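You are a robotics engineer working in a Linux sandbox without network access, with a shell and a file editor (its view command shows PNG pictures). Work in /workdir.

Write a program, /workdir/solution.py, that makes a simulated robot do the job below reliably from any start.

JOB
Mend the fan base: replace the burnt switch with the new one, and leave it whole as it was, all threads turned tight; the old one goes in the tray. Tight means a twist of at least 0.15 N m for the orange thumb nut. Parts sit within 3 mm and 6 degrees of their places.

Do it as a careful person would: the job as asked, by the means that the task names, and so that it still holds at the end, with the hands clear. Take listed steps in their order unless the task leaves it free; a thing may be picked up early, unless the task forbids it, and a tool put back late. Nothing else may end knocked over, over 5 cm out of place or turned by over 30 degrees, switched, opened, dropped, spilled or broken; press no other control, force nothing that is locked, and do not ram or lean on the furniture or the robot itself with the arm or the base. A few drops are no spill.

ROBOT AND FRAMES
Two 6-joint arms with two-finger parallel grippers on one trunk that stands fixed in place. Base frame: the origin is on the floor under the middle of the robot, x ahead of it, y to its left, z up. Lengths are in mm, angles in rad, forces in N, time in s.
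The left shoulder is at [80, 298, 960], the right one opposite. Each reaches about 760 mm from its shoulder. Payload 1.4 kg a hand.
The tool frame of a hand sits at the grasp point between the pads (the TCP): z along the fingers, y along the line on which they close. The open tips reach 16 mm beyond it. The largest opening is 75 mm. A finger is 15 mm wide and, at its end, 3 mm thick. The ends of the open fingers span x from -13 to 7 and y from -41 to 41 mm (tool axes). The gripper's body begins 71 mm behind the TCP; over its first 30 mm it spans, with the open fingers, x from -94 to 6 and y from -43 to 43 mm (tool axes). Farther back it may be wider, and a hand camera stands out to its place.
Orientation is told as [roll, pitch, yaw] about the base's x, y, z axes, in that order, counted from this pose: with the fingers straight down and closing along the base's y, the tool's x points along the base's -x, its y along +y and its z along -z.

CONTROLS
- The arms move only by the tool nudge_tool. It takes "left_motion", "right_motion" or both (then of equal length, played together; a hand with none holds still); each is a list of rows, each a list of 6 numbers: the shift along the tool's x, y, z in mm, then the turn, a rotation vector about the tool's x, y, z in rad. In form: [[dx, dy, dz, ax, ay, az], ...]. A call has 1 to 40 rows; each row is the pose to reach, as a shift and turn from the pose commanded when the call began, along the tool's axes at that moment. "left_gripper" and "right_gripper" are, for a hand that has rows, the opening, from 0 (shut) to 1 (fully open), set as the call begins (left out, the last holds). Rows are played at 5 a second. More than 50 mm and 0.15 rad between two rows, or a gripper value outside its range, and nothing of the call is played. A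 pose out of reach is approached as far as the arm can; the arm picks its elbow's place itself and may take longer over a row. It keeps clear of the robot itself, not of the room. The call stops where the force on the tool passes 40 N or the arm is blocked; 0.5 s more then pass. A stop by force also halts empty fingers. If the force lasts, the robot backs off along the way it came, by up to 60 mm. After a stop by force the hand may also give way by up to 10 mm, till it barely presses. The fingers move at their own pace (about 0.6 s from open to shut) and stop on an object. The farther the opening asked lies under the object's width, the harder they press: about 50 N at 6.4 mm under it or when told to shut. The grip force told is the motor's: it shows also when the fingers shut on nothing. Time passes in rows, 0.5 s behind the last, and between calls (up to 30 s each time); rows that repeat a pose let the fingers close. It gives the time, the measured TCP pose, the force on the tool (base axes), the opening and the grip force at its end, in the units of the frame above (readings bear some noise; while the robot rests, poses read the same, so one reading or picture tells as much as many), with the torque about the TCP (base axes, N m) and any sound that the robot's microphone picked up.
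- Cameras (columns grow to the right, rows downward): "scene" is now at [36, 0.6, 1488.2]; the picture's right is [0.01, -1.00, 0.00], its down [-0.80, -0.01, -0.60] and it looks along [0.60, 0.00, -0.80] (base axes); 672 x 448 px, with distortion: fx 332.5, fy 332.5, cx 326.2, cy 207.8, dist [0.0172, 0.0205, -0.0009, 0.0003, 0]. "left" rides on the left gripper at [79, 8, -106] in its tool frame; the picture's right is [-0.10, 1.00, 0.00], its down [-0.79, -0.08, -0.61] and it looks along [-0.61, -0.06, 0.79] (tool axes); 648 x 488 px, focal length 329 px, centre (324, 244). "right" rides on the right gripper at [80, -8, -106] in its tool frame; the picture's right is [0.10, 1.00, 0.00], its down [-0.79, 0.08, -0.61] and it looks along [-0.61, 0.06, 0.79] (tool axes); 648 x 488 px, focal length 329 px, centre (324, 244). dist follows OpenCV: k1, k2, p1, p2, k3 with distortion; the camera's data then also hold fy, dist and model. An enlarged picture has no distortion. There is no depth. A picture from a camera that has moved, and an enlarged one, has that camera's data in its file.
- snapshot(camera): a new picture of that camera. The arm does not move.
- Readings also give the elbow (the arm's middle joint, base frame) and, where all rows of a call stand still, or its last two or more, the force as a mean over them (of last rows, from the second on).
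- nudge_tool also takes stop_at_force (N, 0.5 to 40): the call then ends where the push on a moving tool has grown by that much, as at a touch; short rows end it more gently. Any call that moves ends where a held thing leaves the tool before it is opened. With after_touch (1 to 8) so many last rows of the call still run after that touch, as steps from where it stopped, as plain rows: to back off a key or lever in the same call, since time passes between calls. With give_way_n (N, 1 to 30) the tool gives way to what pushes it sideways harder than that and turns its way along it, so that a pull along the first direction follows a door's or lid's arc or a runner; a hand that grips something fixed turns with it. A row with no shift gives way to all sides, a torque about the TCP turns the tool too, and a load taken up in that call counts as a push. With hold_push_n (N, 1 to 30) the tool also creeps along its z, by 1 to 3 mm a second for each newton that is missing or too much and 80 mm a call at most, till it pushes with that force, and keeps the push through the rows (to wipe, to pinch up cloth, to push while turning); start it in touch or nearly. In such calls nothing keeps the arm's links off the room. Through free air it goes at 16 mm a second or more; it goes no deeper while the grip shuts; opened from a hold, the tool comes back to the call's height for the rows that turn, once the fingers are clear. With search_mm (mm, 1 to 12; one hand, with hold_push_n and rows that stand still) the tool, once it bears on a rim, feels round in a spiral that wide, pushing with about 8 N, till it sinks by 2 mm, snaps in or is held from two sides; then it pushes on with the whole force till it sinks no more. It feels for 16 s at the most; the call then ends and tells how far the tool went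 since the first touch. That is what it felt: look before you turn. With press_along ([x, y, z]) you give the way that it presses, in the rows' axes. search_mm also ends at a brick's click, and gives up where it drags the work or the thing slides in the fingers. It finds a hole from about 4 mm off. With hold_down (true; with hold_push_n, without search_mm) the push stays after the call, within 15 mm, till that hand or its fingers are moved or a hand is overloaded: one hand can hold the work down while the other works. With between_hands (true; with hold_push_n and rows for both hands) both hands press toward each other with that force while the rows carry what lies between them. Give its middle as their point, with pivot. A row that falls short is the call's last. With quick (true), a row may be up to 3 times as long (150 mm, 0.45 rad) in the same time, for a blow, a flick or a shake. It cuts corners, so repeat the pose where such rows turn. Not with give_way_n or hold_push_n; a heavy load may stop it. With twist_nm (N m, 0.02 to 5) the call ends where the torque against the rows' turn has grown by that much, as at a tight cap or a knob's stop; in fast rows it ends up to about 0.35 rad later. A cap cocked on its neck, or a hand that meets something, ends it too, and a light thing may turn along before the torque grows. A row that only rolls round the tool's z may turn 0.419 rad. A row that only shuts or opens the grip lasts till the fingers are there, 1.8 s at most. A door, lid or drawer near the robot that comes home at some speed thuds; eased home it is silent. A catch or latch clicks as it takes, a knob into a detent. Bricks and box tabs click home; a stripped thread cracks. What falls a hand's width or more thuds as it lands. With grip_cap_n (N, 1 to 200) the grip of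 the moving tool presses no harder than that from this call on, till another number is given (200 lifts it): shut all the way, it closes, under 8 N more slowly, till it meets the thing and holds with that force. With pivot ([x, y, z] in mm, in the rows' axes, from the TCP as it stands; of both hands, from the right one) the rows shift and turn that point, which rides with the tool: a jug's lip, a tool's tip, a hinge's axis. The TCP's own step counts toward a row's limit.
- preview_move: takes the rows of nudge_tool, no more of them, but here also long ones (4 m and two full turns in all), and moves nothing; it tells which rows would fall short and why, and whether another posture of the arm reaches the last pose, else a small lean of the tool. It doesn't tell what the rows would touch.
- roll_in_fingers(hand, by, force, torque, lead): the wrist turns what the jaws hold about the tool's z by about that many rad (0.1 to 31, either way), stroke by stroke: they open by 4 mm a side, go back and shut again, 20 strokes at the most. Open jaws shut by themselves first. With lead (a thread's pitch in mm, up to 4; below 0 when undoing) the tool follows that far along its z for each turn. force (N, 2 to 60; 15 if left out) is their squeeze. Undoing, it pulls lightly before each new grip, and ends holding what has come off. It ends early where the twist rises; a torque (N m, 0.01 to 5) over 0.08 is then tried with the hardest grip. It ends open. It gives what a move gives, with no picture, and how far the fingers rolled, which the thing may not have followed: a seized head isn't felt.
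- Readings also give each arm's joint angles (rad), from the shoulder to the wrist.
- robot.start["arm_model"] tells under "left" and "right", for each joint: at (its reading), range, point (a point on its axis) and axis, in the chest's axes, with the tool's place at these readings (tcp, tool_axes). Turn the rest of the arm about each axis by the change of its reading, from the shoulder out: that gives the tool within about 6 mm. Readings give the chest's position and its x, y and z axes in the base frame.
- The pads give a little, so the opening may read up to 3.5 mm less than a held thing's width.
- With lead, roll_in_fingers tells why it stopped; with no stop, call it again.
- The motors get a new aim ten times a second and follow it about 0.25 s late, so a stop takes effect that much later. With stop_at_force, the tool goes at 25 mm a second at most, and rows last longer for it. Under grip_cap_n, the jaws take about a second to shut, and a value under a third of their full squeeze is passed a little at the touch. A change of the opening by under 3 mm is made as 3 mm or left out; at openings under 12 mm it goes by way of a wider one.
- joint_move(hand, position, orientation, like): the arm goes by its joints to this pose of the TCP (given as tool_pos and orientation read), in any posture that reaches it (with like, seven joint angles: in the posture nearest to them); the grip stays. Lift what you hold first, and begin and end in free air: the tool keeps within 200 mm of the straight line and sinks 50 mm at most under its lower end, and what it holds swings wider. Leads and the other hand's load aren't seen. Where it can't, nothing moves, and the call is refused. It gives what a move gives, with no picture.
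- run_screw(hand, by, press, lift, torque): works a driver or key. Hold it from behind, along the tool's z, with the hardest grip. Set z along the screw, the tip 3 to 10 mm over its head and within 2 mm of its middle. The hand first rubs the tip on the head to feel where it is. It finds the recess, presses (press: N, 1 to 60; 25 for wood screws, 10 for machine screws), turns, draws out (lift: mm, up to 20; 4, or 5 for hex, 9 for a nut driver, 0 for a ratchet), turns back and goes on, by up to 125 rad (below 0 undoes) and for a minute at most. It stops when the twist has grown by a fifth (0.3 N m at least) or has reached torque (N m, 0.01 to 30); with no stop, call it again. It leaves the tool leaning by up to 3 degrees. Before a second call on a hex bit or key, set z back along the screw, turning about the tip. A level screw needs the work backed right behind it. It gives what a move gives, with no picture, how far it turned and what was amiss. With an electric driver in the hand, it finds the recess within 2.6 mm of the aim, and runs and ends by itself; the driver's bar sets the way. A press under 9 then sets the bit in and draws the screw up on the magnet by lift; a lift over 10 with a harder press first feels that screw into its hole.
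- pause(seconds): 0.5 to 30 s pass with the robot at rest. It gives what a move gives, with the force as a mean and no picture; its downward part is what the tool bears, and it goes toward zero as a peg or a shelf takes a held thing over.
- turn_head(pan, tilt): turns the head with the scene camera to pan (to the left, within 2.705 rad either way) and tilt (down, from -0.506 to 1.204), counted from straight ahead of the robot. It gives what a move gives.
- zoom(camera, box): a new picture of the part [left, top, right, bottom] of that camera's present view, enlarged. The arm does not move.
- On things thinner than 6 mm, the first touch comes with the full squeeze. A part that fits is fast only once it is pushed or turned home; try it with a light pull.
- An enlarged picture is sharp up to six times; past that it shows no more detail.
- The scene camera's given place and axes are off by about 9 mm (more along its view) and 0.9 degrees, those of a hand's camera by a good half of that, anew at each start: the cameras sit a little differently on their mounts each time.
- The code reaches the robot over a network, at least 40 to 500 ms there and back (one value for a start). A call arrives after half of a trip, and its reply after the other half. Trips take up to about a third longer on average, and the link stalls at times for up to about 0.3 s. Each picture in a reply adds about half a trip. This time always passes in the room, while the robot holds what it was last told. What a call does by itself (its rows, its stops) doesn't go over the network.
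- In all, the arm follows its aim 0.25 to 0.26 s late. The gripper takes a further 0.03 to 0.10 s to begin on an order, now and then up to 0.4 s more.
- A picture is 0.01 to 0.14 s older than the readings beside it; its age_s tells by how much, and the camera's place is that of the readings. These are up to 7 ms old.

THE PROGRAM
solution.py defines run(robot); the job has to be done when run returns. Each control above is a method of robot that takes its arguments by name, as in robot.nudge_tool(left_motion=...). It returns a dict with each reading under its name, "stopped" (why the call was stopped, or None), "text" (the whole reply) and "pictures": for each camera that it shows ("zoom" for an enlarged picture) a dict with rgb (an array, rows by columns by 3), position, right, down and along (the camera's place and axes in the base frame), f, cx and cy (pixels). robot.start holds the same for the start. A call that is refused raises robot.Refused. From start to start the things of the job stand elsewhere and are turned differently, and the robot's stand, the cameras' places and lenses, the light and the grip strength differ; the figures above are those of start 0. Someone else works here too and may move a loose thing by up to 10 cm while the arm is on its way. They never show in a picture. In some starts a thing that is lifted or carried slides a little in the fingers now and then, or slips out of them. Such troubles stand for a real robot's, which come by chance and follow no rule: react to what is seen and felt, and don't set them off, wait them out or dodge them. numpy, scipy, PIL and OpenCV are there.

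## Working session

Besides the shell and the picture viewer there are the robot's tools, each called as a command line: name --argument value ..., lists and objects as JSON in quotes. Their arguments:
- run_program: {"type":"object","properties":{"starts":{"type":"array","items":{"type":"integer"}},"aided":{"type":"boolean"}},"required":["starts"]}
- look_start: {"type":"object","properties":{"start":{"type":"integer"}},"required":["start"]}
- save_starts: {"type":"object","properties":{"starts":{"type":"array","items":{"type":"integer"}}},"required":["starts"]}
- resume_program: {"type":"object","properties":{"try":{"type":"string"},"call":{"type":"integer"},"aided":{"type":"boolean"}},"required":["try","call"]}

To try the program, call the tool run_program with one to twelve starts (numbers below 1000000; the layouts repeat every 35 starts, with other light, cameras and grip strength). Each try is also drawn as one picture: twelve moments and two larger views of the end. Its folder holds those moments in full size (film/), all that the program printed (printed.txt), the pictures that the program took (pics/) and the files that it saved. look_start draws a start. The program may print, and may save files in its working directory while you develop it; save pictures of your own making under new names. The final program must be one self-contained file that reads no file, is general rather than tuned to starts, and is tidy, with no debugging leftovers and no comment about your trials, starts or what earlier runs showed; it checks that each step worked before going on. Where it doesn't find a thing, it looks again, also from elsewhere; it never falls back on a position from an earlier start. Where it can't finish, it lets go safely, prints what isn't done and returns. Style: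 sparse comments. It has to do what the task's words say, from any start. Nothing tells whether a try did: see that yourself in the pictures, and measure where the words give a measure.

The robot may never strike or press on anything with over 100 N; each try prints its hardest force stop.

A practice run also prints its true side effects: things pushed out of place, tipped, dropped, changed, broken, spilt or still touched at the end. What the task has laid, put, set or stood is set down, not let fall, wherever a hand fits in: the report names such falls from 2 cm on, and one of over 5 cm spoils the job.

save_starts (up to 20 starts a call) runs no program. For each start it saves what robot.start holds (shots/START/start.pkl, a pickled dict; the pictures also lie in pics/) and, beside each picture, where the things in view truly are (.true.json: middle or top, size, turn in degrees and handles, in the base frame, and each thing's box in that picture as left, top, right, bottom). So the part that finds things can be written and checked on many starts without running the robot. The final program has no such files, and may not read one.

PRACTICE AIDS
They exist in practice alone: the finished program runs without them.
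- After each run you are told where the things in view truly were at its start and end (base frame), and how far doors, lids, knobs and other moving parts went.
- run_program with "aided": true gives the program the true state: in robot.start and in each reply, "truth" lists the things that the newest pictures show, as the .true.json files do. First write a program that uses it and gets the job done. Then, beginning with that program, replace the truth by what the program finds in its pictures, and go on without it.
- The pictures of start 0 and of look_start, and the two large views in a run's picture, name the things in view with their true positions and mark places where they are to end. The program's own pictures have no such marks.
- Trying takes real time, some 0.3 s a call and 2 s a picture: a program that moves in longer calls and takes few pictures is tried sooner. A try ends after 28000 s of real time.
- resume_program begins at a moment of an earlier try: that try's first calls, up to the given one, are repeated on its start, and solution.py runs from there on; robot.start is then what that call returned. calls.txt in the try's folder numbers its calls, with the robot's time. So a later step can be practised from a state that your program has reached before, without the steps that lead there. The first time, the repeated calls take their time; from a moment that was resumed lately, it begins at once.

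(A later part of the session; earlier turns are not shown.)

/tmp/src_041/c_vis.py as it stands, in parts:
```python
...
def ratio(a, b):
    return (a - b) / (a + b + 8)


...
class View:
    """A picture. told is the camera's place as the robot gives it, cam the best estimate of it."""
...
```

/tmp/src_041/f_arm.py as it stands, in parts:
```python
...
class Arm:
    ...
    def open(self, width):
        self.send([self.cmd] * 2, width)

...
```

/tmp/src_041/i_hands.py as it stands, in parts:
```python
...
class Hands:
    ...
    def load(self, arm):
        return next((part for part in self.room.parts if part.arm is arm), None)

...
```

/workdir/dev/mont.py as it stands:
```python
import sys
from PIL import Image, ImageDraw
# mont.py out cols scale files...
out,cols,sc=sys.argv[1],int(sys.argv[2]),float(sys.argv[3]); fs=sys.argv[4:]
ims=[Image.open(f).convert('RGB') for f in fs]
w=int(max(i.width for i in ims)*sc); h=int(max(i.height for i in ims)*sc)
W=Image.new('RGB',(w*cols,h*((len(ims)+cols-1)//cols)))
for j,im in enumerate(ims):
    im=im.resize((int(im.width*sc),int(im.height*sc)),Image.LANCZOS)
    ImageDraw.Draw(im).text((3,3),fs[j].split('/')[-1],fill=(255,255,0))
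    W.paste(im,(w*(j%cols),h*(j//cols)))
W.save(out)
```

```bash
cd /workdir; cat src/i_hands.py; cat dev/off.py; cat runs/041_start75/log.txt | head -60 | cut -c1-220
```

```text
# ---------------------------------------------------------------- handling parts

def loose_at(thing, sigmas):
    """The covariance of a thing's pose, from sigmas along and about the room's axes through its middle."""
    return spread_about(inv(thing.pose) @ shift(*thing.middle), sigmas)


class Hands:
    """Finds, takes, carries and puts down parts, with one arm at a time."""

    def __init__(self, room):
        self.room = room
        self.searched = None

    def load(self, arm):
        return next((part for part in self.room.parts if part.arm is arm), None)

    def travel(self, arm, goal, opening=None):
        part, skin = self.load(arm), hand_skin(arm.hand, max(arm.width, opening or 0))
        if part:
            skin = np.r_[skin, apply(part.in_hand, part.skin)]
        path = route(arm, self.room.terrain(), goal, skin)
        arm.trim, arm.aim = np.zeros(6), goal
        arm.follow(path[:1] + path + path[-1:] + [goal], opening, rest=1, step=22, turn=0.14)

    def rest(self, arm):
        if not arm.resting:
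            self.travel(arm, arm.pose_at(Q_REST))
            arm.resting = True

    def use(self, arm):
        """Gets the other arm out of the way; an arm's first task is to see how it stands to the base."""
        room = self.room
        for other in room.arms:
            if other is not arm:
                self.rest(other)
        if arm.fixed_at is None:
            tool, _ = vantage(room, arm, apply(room.base.pose, [0, 0, 80]), 250, [room.base] + room.parts)
            if tool is not None:
                self.travel(arm, tool, 75)
                if not self.orient(arm):
                    raise Trouble(f'the {arm.hand} hand does not see the base')

    # ------------------------------------------------------------ looking

    def orient(self, arm, view=None):
        base = self.room.base
        return arm.sight(view or arm.picture(), base.shape, base.pose, self.room.blockers(base)) is not None

    def hidden(self, arm, part):
        solids, eye = self.room.solids([part]) + self.room.trunk()[:1], apply(arm.pose, arm.mount[:3, 3])
        return behind(solids, eye, apply(part.pose, part.skin)).mean() > 0.6

    def found(self, part, T, doubt):
        level = self.room.lying(part, T)
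        part.pose, part.lost, part.doubt = T if level is None else level, False, doubt
        self.room.note_seat(part)

    def spot(self, view, part, close_up, doubt):
        """Looks for a part in a picture, and in enlarged parts of it."""
        room, self.searched = self.room, view
        if not part.small and room.find_moved(view, part):
            self.found(part, part.pose, doubt)
            return True
        for at in room.hints(view, part)[:3] if part.small or not view.hand else []:
            T = room.recognise(close_up([at], 1.8 * part.shape.radius), part, at)
            if T is not None:
                self.found(part, room.borne(part, T, view.cam[:3, 3]), doubt)
                return True
        return False

    def look_for(self, arm, part):
        view = arm.picture()
        self.orient(arm, view)
        return self.spot(view, part, arm.close_up, 4)

    def look_at(self, point, part):
        """Looks for a part round a point, with the hand that gets the better view."""
        views = [(arm, *vantage(self.room, arm, point, 190 if part.small else 280, [part])) for arm in self.room.arms]
        arm, tool, _ = min(views, key=lambda view: view[2])
        if tool is None:
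            return False
        self.use(arm)
        self.travel(arm, tool, 75)
        return self.look_for(arm, part)

    def search(self, part):
        """Looks for a part with the hand that is out, then with the head, then in the places that the head cannot see."""
        room = self.room
        if any(self.look_for(arm, part) for arm in room.arms if not arm.resting):
            return
        for arm in room.arms:
            self.rest(arm)
        view = room.face(room.base.middle if part.pose is None else part.middle)
        if self.spot(view, part, room.scene, 7):
            if part.small:
                self.look_at(part.middle, part)
            return
        hints, places, tried = room.hints(view, part)[:4], room.unseen(view, part, room.places(part)), []
        while len(tried) < 20:
            point = next((P for P in [*hints, *places] if all(np.linalg.norm(P - other) > 30 for other in tried)), None)
            if point is None:
                break
            tried.append(point)
            if self.look_at(point, part):
                return
            places = room.unseen(self.searched, part, places)
            hints += room.hints(self.searched, part)[:1] if part.colour != 'dark' else []
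        raise Trouble(f'the {part.name} is not to be found')

    def locate(self, arm, part, within):
        """Sees just where a part lies that is expected within so many mm; False if this hand does not see it at all."""
        room = self.room
        self.orient(arm)
        view = arm.close_up(apply(part.pose, part.shape.corners), 8 + 2.5 * within)
        level, turn = room.lying(part, part.pose, 2 * DEG, 1) is not None, min(within / part.shape.radius, 0.12)
        loose = loose_at(part, [within, within] + ([0.3, .004, .004] if level else [within, turn, turn]) + [turn])
        others = room.obstacles(view, part)
        T = arm.sight(view, part.shape, part.pose, placed(others, view.cam), loose, lambda fit: part.matches(view, fit, others))
        if T is None:
            part.lost = not self.look_for(arm, part)
        else:
            T = view.cam @ part.right_way(view, inv(view.cam) @ T, others)
            level = room.lying(part, T, 4 * DEG, 3)
            part.pose, part.doubt, part.lost = T if level is None else level, 4, False
            trace('located', part.name, part.pose)  # DEV
            room.note_seat(part)
        return not part.lost

    def confirm(self, arm, part, within):
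        """Sees where a part has been left, from elsewhere if need be."""
        if not self.locate(arm, part, within):
            self.search(part)

    def locate_tray(self, arm):
        """Sees just where the tray stands, and gives how it has moved."""
        room, tray, before = self.room, self.room.tray, self.room.tray.pose
        view = arm.picture()
        T = arm.sight(view, tray.shape, tray.pose, room.blockers(tray), loose_at(tray, [5, 5, 1, .004, .004, .04]))
        if T is not None:
            tray.pose = raised(levelled(T), room.table - T[2, 3])
            return tray.pose @ inv(before)
        if not room.find_moved(view, tray):
            self.rest(arm)
            room.find_tray(room.face(tray.middle))
        raise Trouble('the tray is not where it was')

    def measure(self, part):
        """Sees how a part sits in the fingers."""
        arm = part.arm
        view = arm.close_up(apply(arm.pose @ part.in_hand, part.shape.corners), 10)
        pads, others = inv(part.in_hand) @ shift(z=8), self.room.obstacles(view, part)
        for wide in (1, 3):
            spread = spread_about(pads, np.array([1.5 * wide, 0.4, 1.5 * wide, .012, .06 * wide, .012]))
            fit = track(view, part.shape, inv(arm.mount) @ part.in_hand, spread, others)
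            trace('measure', part, view, fit)  # DEV
            if part.matches(view, fit, others):
                part.in_hand = arm.mount @ part.right_way(view, fit.T, others)
                return True
        return False

    def observe(self, part):
        """Sees how a held part stands to the base."""
        oriented = self.orient(part.arm)
        self.measure(part)
        if not oriented or part is self.room.cover:
            self.observe_from_above(part)

    def observe_from_above(self, part):
        """The same with the head's camera, for a part that hides the base from the hand's."""
        room, T = self.room, part.arm.pose @ part.in_hand
        if not room.frame.inside(room.frame.pixel(T[:3, 3]), 90):
            room.face(room.base.middle)
        view = room.scene(np.r_[apply(T, part.shape.corners), apply(room.base.pose, room.base.shape.corners)], 10)
        room.register(view)
        spread = spread_about(inv(T) @ shift(*T[:3, 3]), [2.5, 2.5, 1.5, .008, .008, .02])
        back = inv(view.cam)
        fit = track(view, part.shape, back @ T, spread, placed(room.robot_solids(), back))
        trace('above', part, view, fit)  # DEV
        if fit.count > 30 and fit.share > 0.45:
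            part.arm.amend((view.cam @ fit.T - T)[:3, 3])
            part.in_hand = inv(part.arm.pose) @ view.cam @ fit.T

    # ------------------------------------------------------------ taking and letting go

    def headroom(self, part, tool):
        """How far the tool has to rise for its tips to be over the part."""
        return apply(part.pose, part.shape.corners)[:, 2].max() - apply(tool, [1, 0, 16])[2] + 4

    def check_grip(self, arm, part, width):
        if not -4.5 < arm.width - width < 1.3:
            raise Trouble(f'the fingers missed the {part.name}')

    def between_pads(self, arm, part, T):
        """A part's pose in the tool frame, once the pads have shut on it at T."""
        held = inv(arm.pose) @ T
        line = held[1, :3]
        axis = unit(line * [1, 1, 0] + [0, 0, round(line[2])]) if part in self.room.nuts else unit(np.round(line))
        R = held[:3, :3] if line @ axis < np.cos(14 * DEG) else swing(held[:3, :3] @ axis, Y_AXIS) @ held[:3, :3]
        pads, across = apply(inv(held), [1, 0, 11]), part.shape.corners @ R[1]
        return pose(R, [1, 0, 11] - R @ pads + Y_AXIS * (R[1] @ pads - (across.min() + across.max()) / 2))

    def hold(self, arm, part, in_hand, width):
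        part.arm, part.in_hand, part.width, part.seated, part.lost = arm, in_hand, width, False, False

    def take(self, part, arm, grip, width, opening):
        """Picks a part up; False if it lies so far from where it was thought that the grip has to be chosen anew."""
        self.use(arm)
        planned, seated = part.pose, part.seated
        over = self.headroom(part, planned @ grip)
        self.travel(arm, raised(planned @ grip, over + 22), opening)
        for height, within in ((over, part.doubt), (0, 2)):
            # Should a blind grip fail, the part has to be looked at anew.
            part.lost = not seated and self.hidden(arm, part)
            if not (self.orient(arm) if seated or part.lost else self.locate(arm, part, within)):
                raise Trouble(f'the {part.name} is not to be seen from the hand')
            moved, turned_by = gap(planned, part.pose)
            if moved > 7 or turned_by > 7 * DEG or part.seated != seated:
                return False
            arm.aim = part.pose @ grip
            arm.settle(raised(arm.aim, height), 1.2 if height else 0.7, 9 if height else over)
        arm.shut(part.squeeze)
        self.check_grip(arm, part, width)
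        held = self.between_pads(arm, part, part.pose)
        if not arm.pull(32):
            raise Trouble(f'the {part.name} does not come loose')
        self.hold(arm, part, held, width)
        arm.follow([raised(arm.aim, part.lift)], rest=1, step=8)
        self.measure(part)
        return True

    def drag(self, part, arm, tool, way):
        """Presses lightly on a part with the shut fingers and slides it along."""
        self.use(arm)
        self.travel(arm, raised(tool, 30), 0)
        self.orient(arm)
        arm.aim = raised(tool, 6)
        arm.settle(arm.aim, 1.5, 24)
        end = shift(*way) @ arm.sink(arm.aim, 22, 6)
        for _ in range(2):
            arm.follow([end], rest=1, step=3)
            arm.steer(end, [1, 1, 0, 0, 0, 0])
        part.pose = shift(*way) @ part.pose
        arm.follow([raised(arm.pose, 55)], rest=1, step=8)
        arm.open(75)

    def let_go(self, part):
        arm = part.arm
        arm.relax()
        part.pose = arm.pose @ part.in_hand
        arm.open(part.opening(part.width))
        part.arm = None
        arm.follow([raised(arm.pose, self.headroom(part, arm.pose) + 12)], rest=1, step=8)

    def put_down(self, part, target, in_tray=False):
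        arm, room = part.arm, self.room
        self.travel(arm, raised(target, 45 if in_tray else 25) @ inv(part.in_hand))
        self.orient(arm)
        self.measure(part)
        if in_tray:
            target = self.locate_tray(arm) @ target
        arm.aim = target @ inv(part.in_hand)
        if not np.isfinite(ease(arm, room.terrain(), raised(arm.aim, 6)[None], part.opening(part.width), 20)[0]):
            raise Trouble(f'the {part.name} has slid in the fingers')
        arm.settle(raised(arm.aim, 8), 2)
        arm.sink(raised(arm.aim, 8), 30, 4)
        if arm.force[2] < 4 or (arm.pose @ part.in_hand)[2, 3] > target[2, 3] + 9:
            raise Trouble(f'the {part.name} did not meet the table where expected')
        self.let_go(part)
        level = room.lying(part, part.pose, 25 * DEG)
        part.pose = part.pose if level is None else level
        self.confirm(arm, part, 3)

    def recover(self):
        """Gets the hand that is out into free air, and notes if it has lost what it held."""
        for arm in self.room.arms:
            part = self.load(arm)
            if arm.resting:
                continue
            if arm.aim is not None:
                arm.shunned.append(arm.aim)
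            try:
                if part:
                    arm.shut(part.squeeze)
                if part and abs(arm.width - part.width) > 5:
                    part.width = arm.width
                    if arm.width < 10 or not self.measure(part):
                        part.pose, part.arm, part.lost = arm.pose @ part.in_hand, None, True
                if not self.load(arm):
                    arm.open(min(75, max(arm.width + 10, 30)))
                if arm.pose[2, 3] < self.room.table + 170 and arm.pull(32):
                    arm.follow([raised(arm.pose, 20)], rest=1, step=8)
            except Trouble as trouble:
                print(trouble)
exec(open('/workdir/dev/mock.py').read().split("if __name"+"__")[0])
def room_from(run,n):
    k=int(run.split('start')[1])%35
    R=ROOM[0]=Room(FakeRobot(pickle.load(open(f'shots/{k}/start.pkl','rb'))))
    restore(R,pickle.load(open(f'runs/{run}/state{n}.pkl','rb')))
    return R
def pic_of(run,c):
    calls=[int(l.split()[0]) for l in open(f'runs/{run}/calls.txt') if l.split()[-1] in('snapshot','zoom')]
    pics=sorted((f for f in glob.glob(f'runs/{run}/pics/*.png') if not os.path.basename(f).startswith('000')),key=lambda f:int(os.path.basename(f).split('_')[0]))
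    calls=calls[-len(pics):]
    return pics[calls.index(c)]
===== 0 find the parts
   0 mount left [  74.12    6.14 -102.23] 0.77
   0 mount right [ 76.81  -9.29 -98.68] 0.86
   1 5 l n17  [ 253.6  500.6 1032. ] lag [-3.2 -2.  -0.2] [-0.2  0.7 -0.4] F [-1.4 -0.9 -0.7] M [-0.06 -0.01 -0.03] w 75.2  
   2 9 r n19  [ 253.5 -501.1 1032.9] lag [-3.3  1.5  0.7] [0.2 0.5 0.3] F [-1.2  1.6 -1.4] M [0.02 0.   0.  ] w 75.2  
   7 search leaflet 1.0 [252.7   3.9  -0.2] tilt 0.0 yaw 7.1
   7 search tray 0.89 [  28.9 -245.2    0.5] tilt 0.0 yaw 96.2
   9 REGISTER 0.7911832946635731 341 [ 0.9  0.5 -2.7]
  10 22 r n27 g75 [-19.9 -31.8 207.4] lag [-0.5 -0.1 -0.3] [ 0.2  0.1 -0.6] F [-2.2 -1.3 -0.8] M [-0.02  0.03 -0.05] w 75.2  
  11   sight fan base 0.94 265 change [-11.5 -11.8  -2.2] [-1.56  2.22  0.09]
  12 26 r n14 g75 [ 87.  -14.3 138.4] lag [-1.1 -1.   1.7] [-0.3 -0.1 -0.5] F [-0.2  0.1  0.6] M [-0.03  0.01 -0.03] w 75.2  
  13   sight fan base 0.87 132 change [-0.6 -1.4  1.9] [0.29 0.17 0.27]
  14 33 r n27  [ 156.  -365.9  291.4] lag [-0.7  0.4 -0.1] [-0.4 -0.   0.2] F [-1.4  1.3 -1.6] M [-0.04 -0.02  0.01] w 75.2  
  15 42 l n39 g75 [-71.7   2.5 188.5] lag [ 2.1 -0.1  1.4] [-0.2 -0.3  0.6] F [-1.9  2.5 -0.6] M [-0.01 -0.01  0.03] w 75.2  
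  16   sight fan base 0.94 277 change [-10.4  -3.6  -2.8] [ 0.85 -0.96 -0.99]
  17 46 l n18 g75 [-89.2 138.2  79.1] lag [-2.3  3.5  0.6] [0.8 0.4 0.6] F [-2.7  1.2  0.1] M [0.07 0.01 0.03] w 75.2  
  18   sight fan base 0.8 138 change [ 1.2 -0.3  2.8] [-0.3  -0.24  0.08]
  19 55 l n36  [-559.1  331.   292.1] lag [ 1.9 -0.8 -0. ] [-0.1 -0.4 -0.6] F [-1.2 -1.2 -1.2] M [ 0.01 -0.08  0.01] w 75.2  
  20 60 r n23 g75 [  45.4 -160.2   81.6] lag [-2.5 -1.4 -1.5] [-0.5  0.6 -0.6] F [ 0.4 -0.1  0.5] M [-0.01  0.05 -0.07] w 75.2  
  21   sight fan base 0.67 127 change [ 2.2 -0.1 -0.3] [ 0.17 -0.35 -0.13]
  22 66 r n22 g75 [  76.7 -175.3   83.2] lag [ 0.7  1.2 -0.3] [ 0.4 -0.3  0.6] F [-2.1 -0.6 -0. ] M [ 0.05 -0.02  0.06] w 75.2  
  23   sight fan base 0.97 75 change [ 1.   0.8 -0. ] [ 0.2  -0.25 -0.13]
  24 69 r n11 g75 [  11.4 -249.2   82.9] lag [ 1.8  0.  -1. ] [-0.3 -0.3 -0.6] F [ 1.5  0.7 -0.8] M [-0.03 -0.03 -0.01] w 75.2  
  25   sight fan base 0.73 27 change [ 2.   0.8 -0.6] [ 0.09 -0.29 -0.03]
  26 75 r n21  [ 156.8 -365.7  289.9] lag [-0.3 -0.5 -1.6] [-0.3  0.1 -0.3] F [-0.2 -0.1 -0.8] M [-0.01 -0.01 -0.02] w 75.2  
  27 83 l n37 g75 [-32.8 168.3 188.3] lag [-2.3  2.1  0.5] [0.2 0.2 0.8] F [-3.   1.8 -0.7] M [ 0.03 -0.01  0.04] w 75.2  
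  28   sight fan base 0.98 125 change [-0.2 -2.  -0.8] [-0.06 -0.02 -0.26]
  29 86 l n10 g75 [ 13.6 183.2 188. ] lag [1.3 0.2 0.3] [-0.  -0.1  0.6] F [-2.8  1.4 -0.3] M [0.01 0.   0.06] w 75.2  
  30   sight fan base 0.91 84 change [-1.6 -1.8 -0.9] [-0.09  0.11 -0.22]
  31 96 l n39  [-561.2  334.8  292.2] lag [-0.7  2.6  0.6] [0.6 0.2 0.5] F [-1.3 -1.2 -1.2] M [0.01 0.04 0.05] w 75.2  
  32 101 r n19 g75 [ 279.1 -280.6  102. ] lag [-4.5 -0.3 -2. ] [-0.2  0.8 -0.9] F [-1.6  1.2  0. ] M [ 0.01  0.06 -0.07] w 75.2  
  33   sight fan base 0.49 54 change [-1.1  4.8 -2.5] [0.42 0.48 0.26]
  33 TROUBLE the new switch is not to be found
  34 103 r n2 g75 [ 274.9 -277.9   99.5] lag [-4.3 -0.3 -2. ] [-0.2  0.8 -0.9] F [-1.6  1.3  0.4] M [ 0.03  0.03 -0.03] w 75.2  
  35 104 r n1  [ 278.6 -277.5  103.5] lag [-1.5 -2.6 -2.9] [-0.5  0.3 -0.8] F [-0.6  0.  -1.1] M [-0.04  0.01 -0.04] w 75.2  
  36 105 r n1  [ 278.3 -277.4  106. ] lag [-1.6 -2.3 -3.4] [-0.3  0.4 -0.6] F [ 0.2 -0.1 -0.7] M [ 0.    0.   -0.05] w 75.2  
  37 106 r n4  [ 278.2 -276.9  121.1] lag [ 0.3  0.4 -4.9] [-0. -0.  0.] F [-0.4  0.8 -1.3] M [-0.02 -0.03 -0.02] w 75.2  
  38 111 r n18  [ 155.6 -362.1  288.3] lag [ 1.3 -0.5 -0.8] [ 0.3 -0.5  0.7] F [-0.2  0.3 -1.3] M [-0.01 -0.01  0.04] w 75.2  
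  40 REGISTER 0.7633410672853829 329 [ 0.5 -0.5 -1.3]
  41 119 r n28 g75 [ 84.9   3.7 139.8] lag [-0.6  2.4  0.7] [ 0.7 -0.  -0.7] F [-3.4 -0.2 -0.5] M [ 0.04 -0.05 -0.03] w 75.2  
  42   sight fan base 0.82 115 change [ 3.1 -3.3 -0.3] [-0.06 -0.13 -0.19]
  43 122 r n11 g75 [ 91.5 -59.9 137.6] lag [-1.8  2.2 -1.6] [ 0.3  0.7 -0.5] F [ 2.8  1.  -0.3] M [ 0.    0.   -0.05] w 75.2  
  44   sight fan base 0.86 252 change [-0.9  1.6  0.8] [-0.05  0.08  0.33]
  45 recognise new switch 0.6 0.16 
  46 132 r n25  [ 154.6 -364.4  289.4] lag [-1.5 -0.9 -0. ] [-0.6  0.2  0.6] F [-1.3  1.2 -1.1] M [0.   0.01 0.04] w 75.2  
  47 139 l n29 g75 [-226.5  189.7   80.5] lag [-0.8  0.2  0.5] [0.  0.  0.4] F [-0.5  0.4  0.1] M [0.   0.01 0.04] w 75.2  
  48   sight fan base 0.76 42 change [ 4.4 -0.8  1.6] [-0.4  -0.53  0.45]
  49 144 l n18 g75 [-87.  138.6  79.5] lag [-0.5  2.2  1. ] [0.4 0.2 0.6] F [-0.8  0.4  0.6] M [0.05 0.03 0.02] w 75.2  
  50   sight fan base 0.85 148 change [-1.   5.  -1.7] [0.17 0.47 0.14]
  51 153 l n36  [-561.4  336.2  291.9] lag [ 1.1  0.  -0.7] [-0.1 -0.4 -0.5] F [-1.  -1.3 -1.5] M [-0.02 -0.05 -0.02] w 75.2  
  52 158 r n23 g75 [  45.4 -160.1   82.8] lag [-2.5 -1.4 -0.2] [-0.4  0.6 -0.4] F [-0.8  0.3  0.6] M [-0.01  0.02 -0.03] w 75.2  
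  53   sight fan base 0.66 126 change [ 1.9 -2.   1.3] [-0.08 -0.37 -0.16]
  54 164 r n22 g75 [  76.8 -175.9   83.2] lag [ 0.3  0.7 -0.3] [ 0.3 -0.5  0.7] F [-1.8 -0.4  0.3] M [0.02 0.   0.07] w 75.2  
  55   sight fan base 0.95 73 change [ 0.9  0.5 -0. ] [ 0.18 -0.19 -0.22]
  56 167 r n11 g75 [  17.5 -244.8   80.2] lag [ 2.2 -0.3 -0.9] [-0.5 -0.7 -0.5] F [-0.1  0.4  0.4] M [ 0.01 -0.02 -0.05] w 75.2  
  57   sight fan base 0.55 18 change [0.2 0.9 0.2] [ 0.18 -0.01  0.06]
  58 173 r n21  [ 159.2 -364.   289.1] lag [ 1.6 -1.4 -1.8] [-0.2  0.2 -0.2] F [ 0.7 -0.4 -0.2] M [ 0.03 -0.01 -0.03] w 75.2  
  59 181 l n37 g75 [-31.7 168.4 189.4] lag [-1.5  1.4  1.7] [0.2 0.1 0.6] F [-2.9  2.1 -0.5] M [0.01 0.02 0.03] w 75.2  
  60   sight fan base 0.97 123 change [-1.7 -2.4  0. ] [ 0.21 -0.13 -0.28]
  61 184 l n11 g75 [ 13.9 183.3 190.7] lag [1.5 0.  2.9] [-0.2 -0.7  0.6] F [-4.   2.2 -1. ] M [-0.01 -0.05  0.03] w 75.2  
```

```bash
cd /workdir; sed -n 1,110p src/c_vis.py
```

```text
# ---------------------------------------------------------------- pictures

LAYERS = {'grey': lambda r, g, b: (r + g + b) / 3, 'dark': lambda r, g, b: -np.maximum(np.maximum(r, g), b),
          'pale': lambda r, g, b: np.minimum(r, b), 'orange': lambda r, g, b: r - b, 'blue': lambda r, g, b: b - r,
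          'red': lambda r, g, b: r - g}


def ratio(a, b):
    return (a - b) / (a + b + 8)


TINTS = {'blue': lambda r, g, b, white: (ratio(b, r) - 0.16) / 0.07,
         'red': lambda r, g, b, white: (ratio(r, g) - ratio(g, b) - 0.16) / 0.08,
         'orange': lambda r, g, b, white: np.maximum(np.minimum(ratio(g, b) - 0.28, ratio(r, g) - 0.06),
                                                     np.minimum(ratio(r, b) - 0.14, -0.001)) / 0.05,
         'dark': lambda r, g, b, white: (0.5 - np.maximum(r, b) / white) / 0.15}


class View:
    """A picture. told is the camera's place as the robot gives it, cam the best estimate of it."""

    def __init__(self, pic, earlier=None):
        self.rgb = np.ascontiguousarray(pic['rgb'])
        self.f, self.c = float(pic['f']), np.array([pic['cx'], pic['cy']], float) - 0.5
        if pic.get('dist') is not None:
            lens = np.array([[self.f, 0, self.c[0]], [0, pic.get('fy', self.f), self.c[1]], [0, 0, 1]])
            flat = lens.copy()
            flat[1, 1] = self.f
            maps = cv2.initUndistortRectifyMap(lens, np.array(pic['dist'], float), None, flat, self.rgb.shape[1::-1], cv2.CV_32FC1)
            self.rgb = cv2.remap(self.rgb, *maps, cv2.INTER_LINEAR, borderMode=cv2.BORDER_REPLICATE)
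        self.h, self.w = self.rgb.shape[:2]
        self.channels = cv2.GaussianBlur(self.rgb.astype(np.float32), (0, 0), 0.7).transpose(2, 0, 1)
        self.white = max(np.percentile(self.channels.max(0), 85), 0.8 * earlier.white if earlier else 1)
        axes = np.c_[pic['right'], pic['down'], pic['along']]
        self.told = pose(Rotation.from_matrix(axes).as_matrix(), pic['position'])
        self.cam = self.told
        self.hand = []
        self.cache = {}

    def project(self, Pc):
        Pc = np.asarray(Pc, float)
        return Pc[..., :2] / np.maximum(Pc[..., 2:], 1.) * self.f + self.c

    def pixel(self, P):
        return self.project(apply(inv(self.cam), P))

    def rays(self, uv):
        uv = (np.asarray(uv, float) - self.c) / self.f
        return np.concatenate([uv, np.ones(uv.shape[:-1] + (1,))], -1)

    def on_plane(self, uv, z):
        d = self.rays(uv) @ self.cam[:3, :3].T
        return self.cam[:3, 3] + d * ((z - self.cam[2, 3]) / np.minimum(d[..., 2:], -1e-3))

    def inside(self, uv, margin=2):
        return (uv > margin).all(-1) & (uv < np.array([self.w, self.h]) - 1 - margin).all(-1)

    def shows(self, Pc, blockers=()):
        """Which points, given in the camera's frame, are in plain sight and not just beside a nearer thing's outline."""
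        seen = self.inside(self.project(Pc)) & (Pc[:, 2] > 10)
        nearer = Pc * (1 - 25 / np.linalg.norm(Pc, axis=1, keepdims=True))
        for s in self.hand:
            seen &= ~s.hides(np.zeros(3), Pc, 0.5)
        for s in blockers:
            seen &= ~s.hides(np.zeros(3), Pc, -0.3) & ~s.hides(np.zeros(3), nearer, 2)
        return seen

    def box(self, P, margin):
        """The part of the picture to enlarge so that it shows these points, with a margin in mm."""
        Pc = apply(inv(self.cam), P)
        uv, size = self.project(Pc), np.array([self.w, self.h])
        share = (np.ptp(uv, axis=0) + 2 * margin * self.f / max(Pc[:, 2].min(), 50)) / size
        half = size * np.clip(share.max(), 1 / 6, 1) / 2
        middle = np.clip((uv.min(0) + uv.max(0)) / 2, half, size - half)
        return [int(round(x)) for x in np.r_[middle - half, middle + half]]

    def layer(self, name):
        if name not in self.cache:
            self.cache[name] = LAYERS[name](*self.channels)
        return self.cache[name]

    def tint(self, name):
        """From -1 to 1, how surely each pixel has this colour."""
        if (name,) not in self.cache:
            self.cache[name, ] = np.clip(TINTS[name](*self.channels, self.white), -1, 1).astype(np.float32)
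        return self.cache[name, ]

    def mask(self, solids, grow=0):
        """The pixels that solids in the room cover."""
        mask = np.zeros((self.h, self.w), np.uint8)
        for s in placed(solids, inv(self.cam)):
            if s.corners[:, 2].min() > 1:
                cv2.fillConvexPoly(mask, cv2.convexHull(self.project(s.corners).round().astype(np.int32)), 1)
            else:
                coarse = np.moveaxis(np.mgrid[0:self.h:4, 0:self.w:4][::-1], 0, 2) + 1.5
                mask |= cv2.resize(np.isfinite(s.entry(np.zeros(3), self.rays(coarse))).astype(np.uint8), (self.w, self.h))
        return cv2.dilate(mask, np.ones((2 * grow + 1,) * 2, np.uint8)) > 0

    def slopes(self, name, blur):
        if (name, blur) not in self.cache:
            im = cv2.GaussianBlur(self.layer(name), (0, 0), blur)
            g = np.dstack([cv2.Sobel(im, cv2.CV_32F, 1, 0), cv2.Sobel(im, cv2.CV_32F, 0, 1)]) * (blur / 8)
            self.cache[name, blur] = g / (np.linalg.norm(g, axis=2, keepdims=True) + 4)
        return self.cache[name, blur]

    def sample(self, name, uv):
        uv = np.asarray(uv, np.float32)
        flat = uv.reshape(-1, uv.shape[-2], 2)
```

```bash
cd /workdir; grep -n "recognise\|TROUBLE\|hint" runs/041_start75/log.txt | cut -c1-200 | head -30; cat dev/t21.py | head -30; ls runs/041_start75 | head; ls runs/041_start75/pics | head -40; sed -n 1,60p dev/mock.py
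```

```text
33:  33 TROUBLE the new switch is not to be found
44:  45 recognise new switch 0.6 0.16 
65:  65 TROUBLE the new switch is not to be found
76:  77 recognise new switch 0.6 0.21 
97:  97 TROUBLE the new switch is not to be found
109: 110 recognise new switch 0.59 0.17 
130: 130 TROUBLE the new switch is not to be found
142: 143 recognise new switch 0.59 0.18 
163: 163 TROUBLE the new switch is not to be found
175: 176 recognise new switch 0.8 0.16 
196: 196 TROUBLE the new switch is not to be found
208: 209 recognise new switch 0.6 0.17 
229: 229 TROUBLE the new switch is not to be found
240: 241 recognise new switch 0.6 0.18 
261: 261 TROUBLE the new switch is not to be found
273: 274 recognise new switch 0.6 0.17 
294: 294 TROUBLE the new switch is not to be found
306: 307 recognise new switch 0.62 0.14 
327: 327 TROUBLE the new switch is not to be found
338: 339 recognise new switch 0.58 0.17 
359: 359 TROUBLE the new switch is not to be found
367: 368 recognise new switch 0.6 0.18 
388: 388 TROUBLE the new switch is not to be found
exec(open('/workdir/dev/off.py').read())
import re
for run in sorted(glob.glob('runs/038_*')+glob.glob('runs/033_*')):
    run=run[5:]
    if not os.path.exists(f'runs/{run}/state9.pkl'): continue
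    txt=open(f'runs/{run}/log.txt').read().split('===== 8')[1].split('===== 9')[0]
    m=re.findall(r'(\d+) +above cover.*\] tilt.*was \[(.*?)\].*err \[(.*?)\]',txt)[1]
    c=int(m[0]); R=room_from(run,8); turns=sum('turn_head' in l for l in open(f'runs/{run}/calls.txt'))
    v=View(load(pic_of(run,c))); v.cam=v.told@R.head; cv=R.cover
    hand=re.findall(r'PLAN cover.* (left|right) ',txt)[0]
    for B in R.arms:
        B.cmd=B.reading=forward(B.hand,Q_REST)
        if B.hand==hand:
            T=R.base.pose@shift(*np.array(m[1].split(),float)); cv.arm=B
            G=max(cv.grips,key=lambda G:B.spare(T@G)-G[2,2]*3); cv.in_hand=inv(G); B.reading=B.reading_for(T@G)
    fit=R.base_in(v,[3,3,3,.008,.008,.008]); cam=R.base.pose@inv(fit.T); p=apply(R.base.pose,[0,0,125])
    d=apply(inv(R.base.pose)@cam@inv(v.cam),p)-[0,0,125]
    print(run,'turns',turns,'err',m[2],'fit',round(fit.share,2),fit.count,'-> err',(np.array(m[2].split(),float)+d).round(1),flush=True)
calls.txt
film
film.png
log.txt
ov
pics
printed.txt
solution.py
000_left.json
000_left.png
000_right.json
000_right.png
000_scene.json
000_scene.png
004_scene.json
004_scene.png
006_scene.json
006_scene.png
007_zoom.json
007_zoom.png
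008_scene.json
008_scene.png
010_scene.json
010_scene.png
013_right.json
013_right.png
015_right.json
015_right.png
020_left.json
020_left.png
022_left.json
022_left.png
027_right.json
027_right.png
030_right.json
030_right.png
032_right.json
032_right.png
037_left.json
037_left.png
039_left.json
039_left.png
043_right.json
043_right.png
052_scene.json
052_scene.png
055_right.json
055_right.png
exec(open('/workdir/dev/lib.py').read())
import time,io,os
src=open('/workdir/dev/devlog.py').read().replace("open('log.txt','w')","io.StringIO()")
exec(src)
DRAW=False
VERB=len(sys.argv)>1 and sys.argv[1]=='v'
notes=[]
def trace(kind,*a):
    if kind=='plan':
        plan,cost,arm,G,w,op=a; T=plan.part.pose@G; var='' if np.abs(plan.part.grips-G).max((1,2)).min()<1e-6 and op==plan.part.opening(w) else 'V'
        notes.append(f"{plan.part.name.split()[0][:4]}:{arm.hand[0]}{var}{np.degrees(np.arcsin(-T[2,0])):.0f}({cost:.1f})")
    elif kind=='place': notes.append(f">{rel(a[1])[0]:.0f},{rel(a[1])[1]:.0f}"+('' if a[2] else '*'))
    elif kind=='trouble': notes.append(f'!!{a[0]}')
def send(s,commands,grip=None,**o):
    s.resting=False; s.cmd=s.reading=commands[-1]; s.rowsum=getattr(s,'rowsum',0)+len(commands)
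    if grip is not None: s.width=grip
Arm.send=send
def sink(s,T,depth,push,**k):
    p=next(p for p in ROOM[0].parts if p.arm is s); s.force=np.array([0,0,push+.1]); s.heard='snap'
    d=8 if depth==30 else min(depth,max((s.pose@p.in_hand)[2,3]-p.home[2,3],0))
    s.follow([raised(s.pose,-d)]); return s.pose
Arm.sink=sink
Arm.feel_in=lambda s:None
Arm.relax=lambda s,*a:None
def orient(s,arm,view=None): arm.fixed_at=arm.pose; return True
Hands.orient=orient
def _loc(s,arm,p,w): s.room.note_seat(p); p.lost=False; return True
Hands.locate=_loc
Hands.measure=lambda s,*a:True
Hands.observe_from_above=lambda s,*a:True
def grasp(s,arm,part,width): arm.width=width
Hands.check_grip=grasp
Arm.pull=lambda s,f: f>10 or any(n.turns>5.5 and n.lost for n in ROOM[0].nuts)
Hands.locate_tray=lambda s,a:np.eye(4)
Repair.tighten=lambda s,*a:True
_turn=Repair.turn
def turn(s,nut,arm,stroke,f,**k):
    m=_turn(s,nut,arm,stroke,f,**k); return m[:-1] if k and nut.turns<0 else m
Repair.turn=turn
_sf=stroke_for
def stroke_for(room,nut):
    a,st=_sf(room,nut); notes.append(f"{nut.name[:3]}:{a.hand[0]}{np.degrees(np.arcsin(-st[0][2,0])):.0f}/{8*(len(st)-1)}"); return a,st
def truth_of(k):
    tr={}
    for f in glob.glob(f'shots/{k}/pics/*.true.json'):
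        d=json.load(open(f)); d=d if isinstance(d,list) else d.get('things',d)
        for t in d: tr[t['name']]=t
    return tr
def room_of(k):
    R=ROOM[0]=Room(FakeRobot(pickle.load(open(f'shots/{k}/start.pkl','rb'))))
    tr=truth_of(k); c=tr['black base cover']; F=pose(rz((c['yaw']+90)*DEG),c['centre'][:2]+[740])
    like=k if k<12 else 5 if c['yaw']<-100 else 0
    restore(R,pickle.load(open(f'runs/016_start{like}/state1.pkl','rb')))
    E=F@inv(R.base.pose); new=E@R.new.pose
    P=np.dstack(np.meshgrid(MAP_X,MAP_Y,[740.],indexing='ij')).reshape(len(MAP_X),-1,3)
    if k<12:
        back=cells(apply(inv(E),P)); R.bare,R.top=R.bare[back],R.top[back]
        for t in [R.tray,R.leaflet]+R.clutter: t.pose=E@t.pose
    else:
        Q=apply(inv(F),P); R.top=(Q[...,0]>-232)&(Q[...,0]<440)&(Q[...,1]>-590)&(Q[...,1]<610)&(P[...,0]>195)
```

```bash
cd /workdir; cat > dev/t22.py <<'E'
exec(open('/workdir/dev/off.py').read())
import re
# colour of the new switch vs table in every start's first scene picture
rows=[]
for d in sorted(glob.glob('runs/0[34]*_start*')):
    k=int(d.split('start')[1])
    if any(r[0]==k for r in rows): continue
    out=[k]
    for cam in ('scene','left','right'):
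        try: v=View(load(f'{d}/pics/000_{cam}.png'))
        except Exception as e: continue
        r,g,b=v.channels
        m=ratio(b,r); bright=(g>0.5*v.white)
        out.append((round(float(np.median(m[bright])),3),round(float(np.percentile(m,99.97)),2),round(float(m.max()),2),int(v.white)))
    rows.append(out); print(out,flush=True)
E
python dev/t22.py
```

```text
[35, (-0.023, 0.1, 0.43, 158), (0.01, 0.15, 0.51, 188), (0.015, 0.14, 0.15, 162)]
[37, (-0.058, 0.05, 0.39, 155), (-0.065, 0.14, 0.48, 161), (-0.058, 0.37, 0.44, 174)]
[40, (-0.009, 0.11, 0.39, 150), (0.003, 0.06, 0.14, 174), (-0.009, 0.04, 0.25, 184)]
[41, (-0.015, 0.1, 0.29, 139), (-0.003, 0.38, 0.53, 175), (0.016, 0.39, 0.54, 183)]
[42, (-0.058, 0.08, 0.08, 144), (-0.066, 0.05, 0.19, 182), (-0.058, 0.41, 0.52, 159)]
[50, (-0.038, 0.08, 0.33, 156), (-0.039, 0.06, 0.23, 176), (-0.033, 0.39, 0.4, 170)]
[57, (-0.09, 0.02, 0.34, 174), (-0.088, 0.31, 0.35, 180), (-0.093, 0.37, 0.39, 192)]
[58, (-0.06, 0.06, 0.28, 145), (-0.084, -0.02, 0.06, 180), (-0.089, 0.26, 0.27, 172)]
[59, (-0.03, 0.09, 0.35, 177), (-0.048, 0.32, 0.37, 156), (-0.027, 0.1, 0.1, 166)]
[61, (0.001, 0.13, 0.39, 130), (-0.016, 0.03, 0.07, 173), (-0.033, 0.43, 0.53, 156)]
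[36, (-0.019, 0.12, 0.42, 148), (-0.027, 0.41, 0.49, 149), (-0.041, 0.08, 0.15, 146)]
[38, (-0.006, 0.47, 0.49, 153), (-0.016, 0.45, 0.57, 158), (0.027, 0.16, 0.18, 154)]
[39, (-0.01, 0.11, 0.46, 157), (-0.013, 0.43, 0.5, 177), (-0.037, 0.41, 0.47, 170)]
[43, (-0.061, 0.06, 0.35, 163), (-0.051, 0.36, 0.39, 160), (-0.034, 0.47, 0.52, 174)]
[44, (-0.018, 0.1, 0.4, 165), (-0.018, 0.37, 0.41, 170), (-0.006, 0.12, 0.2, 169)]
[45, (0.01, 0.14, 0.38, 174), (0.013, 0.44, 0.49, 206), (0.076, 0.48, 0.51, 175)]
[46, (-0.041, 0.09, 0.35, 84), (-0.034, 0.02, 0.03, 156), (-0.057, 0.3, 0.36, 107)]
[47, (-0.068, 0.04, 0.43, 164), (-0.082, 0.3, 0.47, 148), (-0.071, 0.33, 0.47, 169)]
[48, (-0.057, 0.05, 0.38, 150), (-0.164, -0.05, 0.11, 198), (-0.041, 0.39, 0.47, 177)]
[49, (-0.075, 0.04, 0.4, 168), (-0.049, 0.31, 0.35, 149), (-0.015, 0.11, 0.11, 150)]
[51, (-0.058, 0.07, 0.37, 155), (-0.048, -0.0, 0.02, 194), (-0.066, 0.27, 0.31, 194)]
[52, (-0.032, 0.08, 0.26, 163), (-0.023, 0.1, 0.14, 170), (-0.036, 0.33, 0.41, 141)]
[53, (-0.03, 0.09, 0.09, 160), (-0.055, -0.0, 0.05, 188), (-0.023, 0.11, 0.48, 168)]
[54, (-0.027, 0.1, 0.39, 149), (-0.023, 0.47, 0.49, 169), (-0.025, 0.23, 0.25, 165)]
[55, (0.015, 0.14, 0.37, 151), (-0.008, 0.48, 0.57, 169), (-0.033, 0.3, 0.33, 175)]
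[56, (-0.104, 0.04, 0.35, 164), (-0.027, 0.31, 0.5, 173), (-0.064, 0.41, 0.47, 206)]
[60, (-0.055, 0.07, 0.35, 162), (-0.08, 0.35, 0.4, 205), (-0.072, 0.04, 0.07, 168)]
[62, (-0.011, 0.11, 0.42, 166), (-0.057, 0.34, 0.49, 173), (-0.003, 0.51, 0.58, 120)]
[63, (-0.017, 0.11, 0.39, 144), (-0.017, 0.43, 0.5, 175), (-0.021, 0.1, 0.1, 153)]
[64, (0.078, 0.22, 0.28, 154), (-0.021, 0.39, 0.52, 143), (0.02, 0.36, 0.53, 156)]
[65, (-0.051, 0.07, 0.07, 181), (-0.038, 0.08, 0.39, 203), (-0.082, 0.16, 0.44, 207)]
[66, (-0.06, 0.05, 0.33, 161), (-0.087, 0.35, 0.4, 186), (-0.083, 0.26, 0.38, 183)]
[67, (-0.007, 0.13, 0.48, 127), (0.004, 0.39, 0.41, 164), (-0.046, 0.07, 0.16, 164)]
[68, (-0.011, 0.11, 0.37, 179), (-0.075, -0.0, 0.07, 158), (-0.035, 0.09, 0.09, 143)]
[69, (-0.037, 0.09, 0.44, 183), (-0.028, 0.36, 0.44, 172), (-0.02, 0.1, 0.12, 150)]
[75, (-0.084, 0.03, 0.29, 164), (-0.062, -0.01, 0.03, 179), (-0.073, -0.0, 0.15, 196)]
[81, (-0.041, 0.07, 0.34, 151), (-0.056, -0.0, 0.08, 161), (-0.04, 0.33, 0.37, 136)]
[82, (-0.045, 0.07, 0.41, 154), (-0.032, 0.34, 0.51, 176), (-0.008, 0.48, 0.59, 175)]
[86, (-0.031, 0.1, 0.44, 117), (-0.037, 0.02, 0.1, 183), (-0.032, 0.29, 0.31, 146)]
[89, (-0.083, 0.03, 0.37, 193), (-0.017, 0.04, 0.24, 203), (-0.016, 0.28, 0.3, 185)]
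[93, (0.007, 0.12, 0.35, 156), (-0.046, 0.02, 0.18, 171), (-0.044, 0.32, 0.33, 151)]
[96, (-0.059, 0.06, 0.32, 131), (-0.044, 0.06, 0.48, 149), (-0.062, 0.38, 0.55, 171)]
```

```bash
cd /workdir; python dev/mont.py /tmp/m.png 2 1 runs/041_start75/pics/010_scene.png runs/041_start75/pics/032_right.png runs/041_start75/pics/052_scene.png runs/041_start75/pics/030_right.png; ls runs/041_start75/ov | head -20
```

```text
0007_search.jpg
0011_sight.jpg
0013_sight.jpg
0016_sight.jpg
0018_sight.jpg
0021_sight.jpg
0023_sight.jpg
0025_sight.jpg
0028_sight.jpg
0030_sight.jpg
0033_sight.jpg
0042_sight.jpg
0044_sight.jpg
0048_sight.jpg
0050_sight.jpg
0053_sight.jpg
0055_sight.jpg
0057_sight.jpg
0060_sight.jpg
0062_sight.jpg
```

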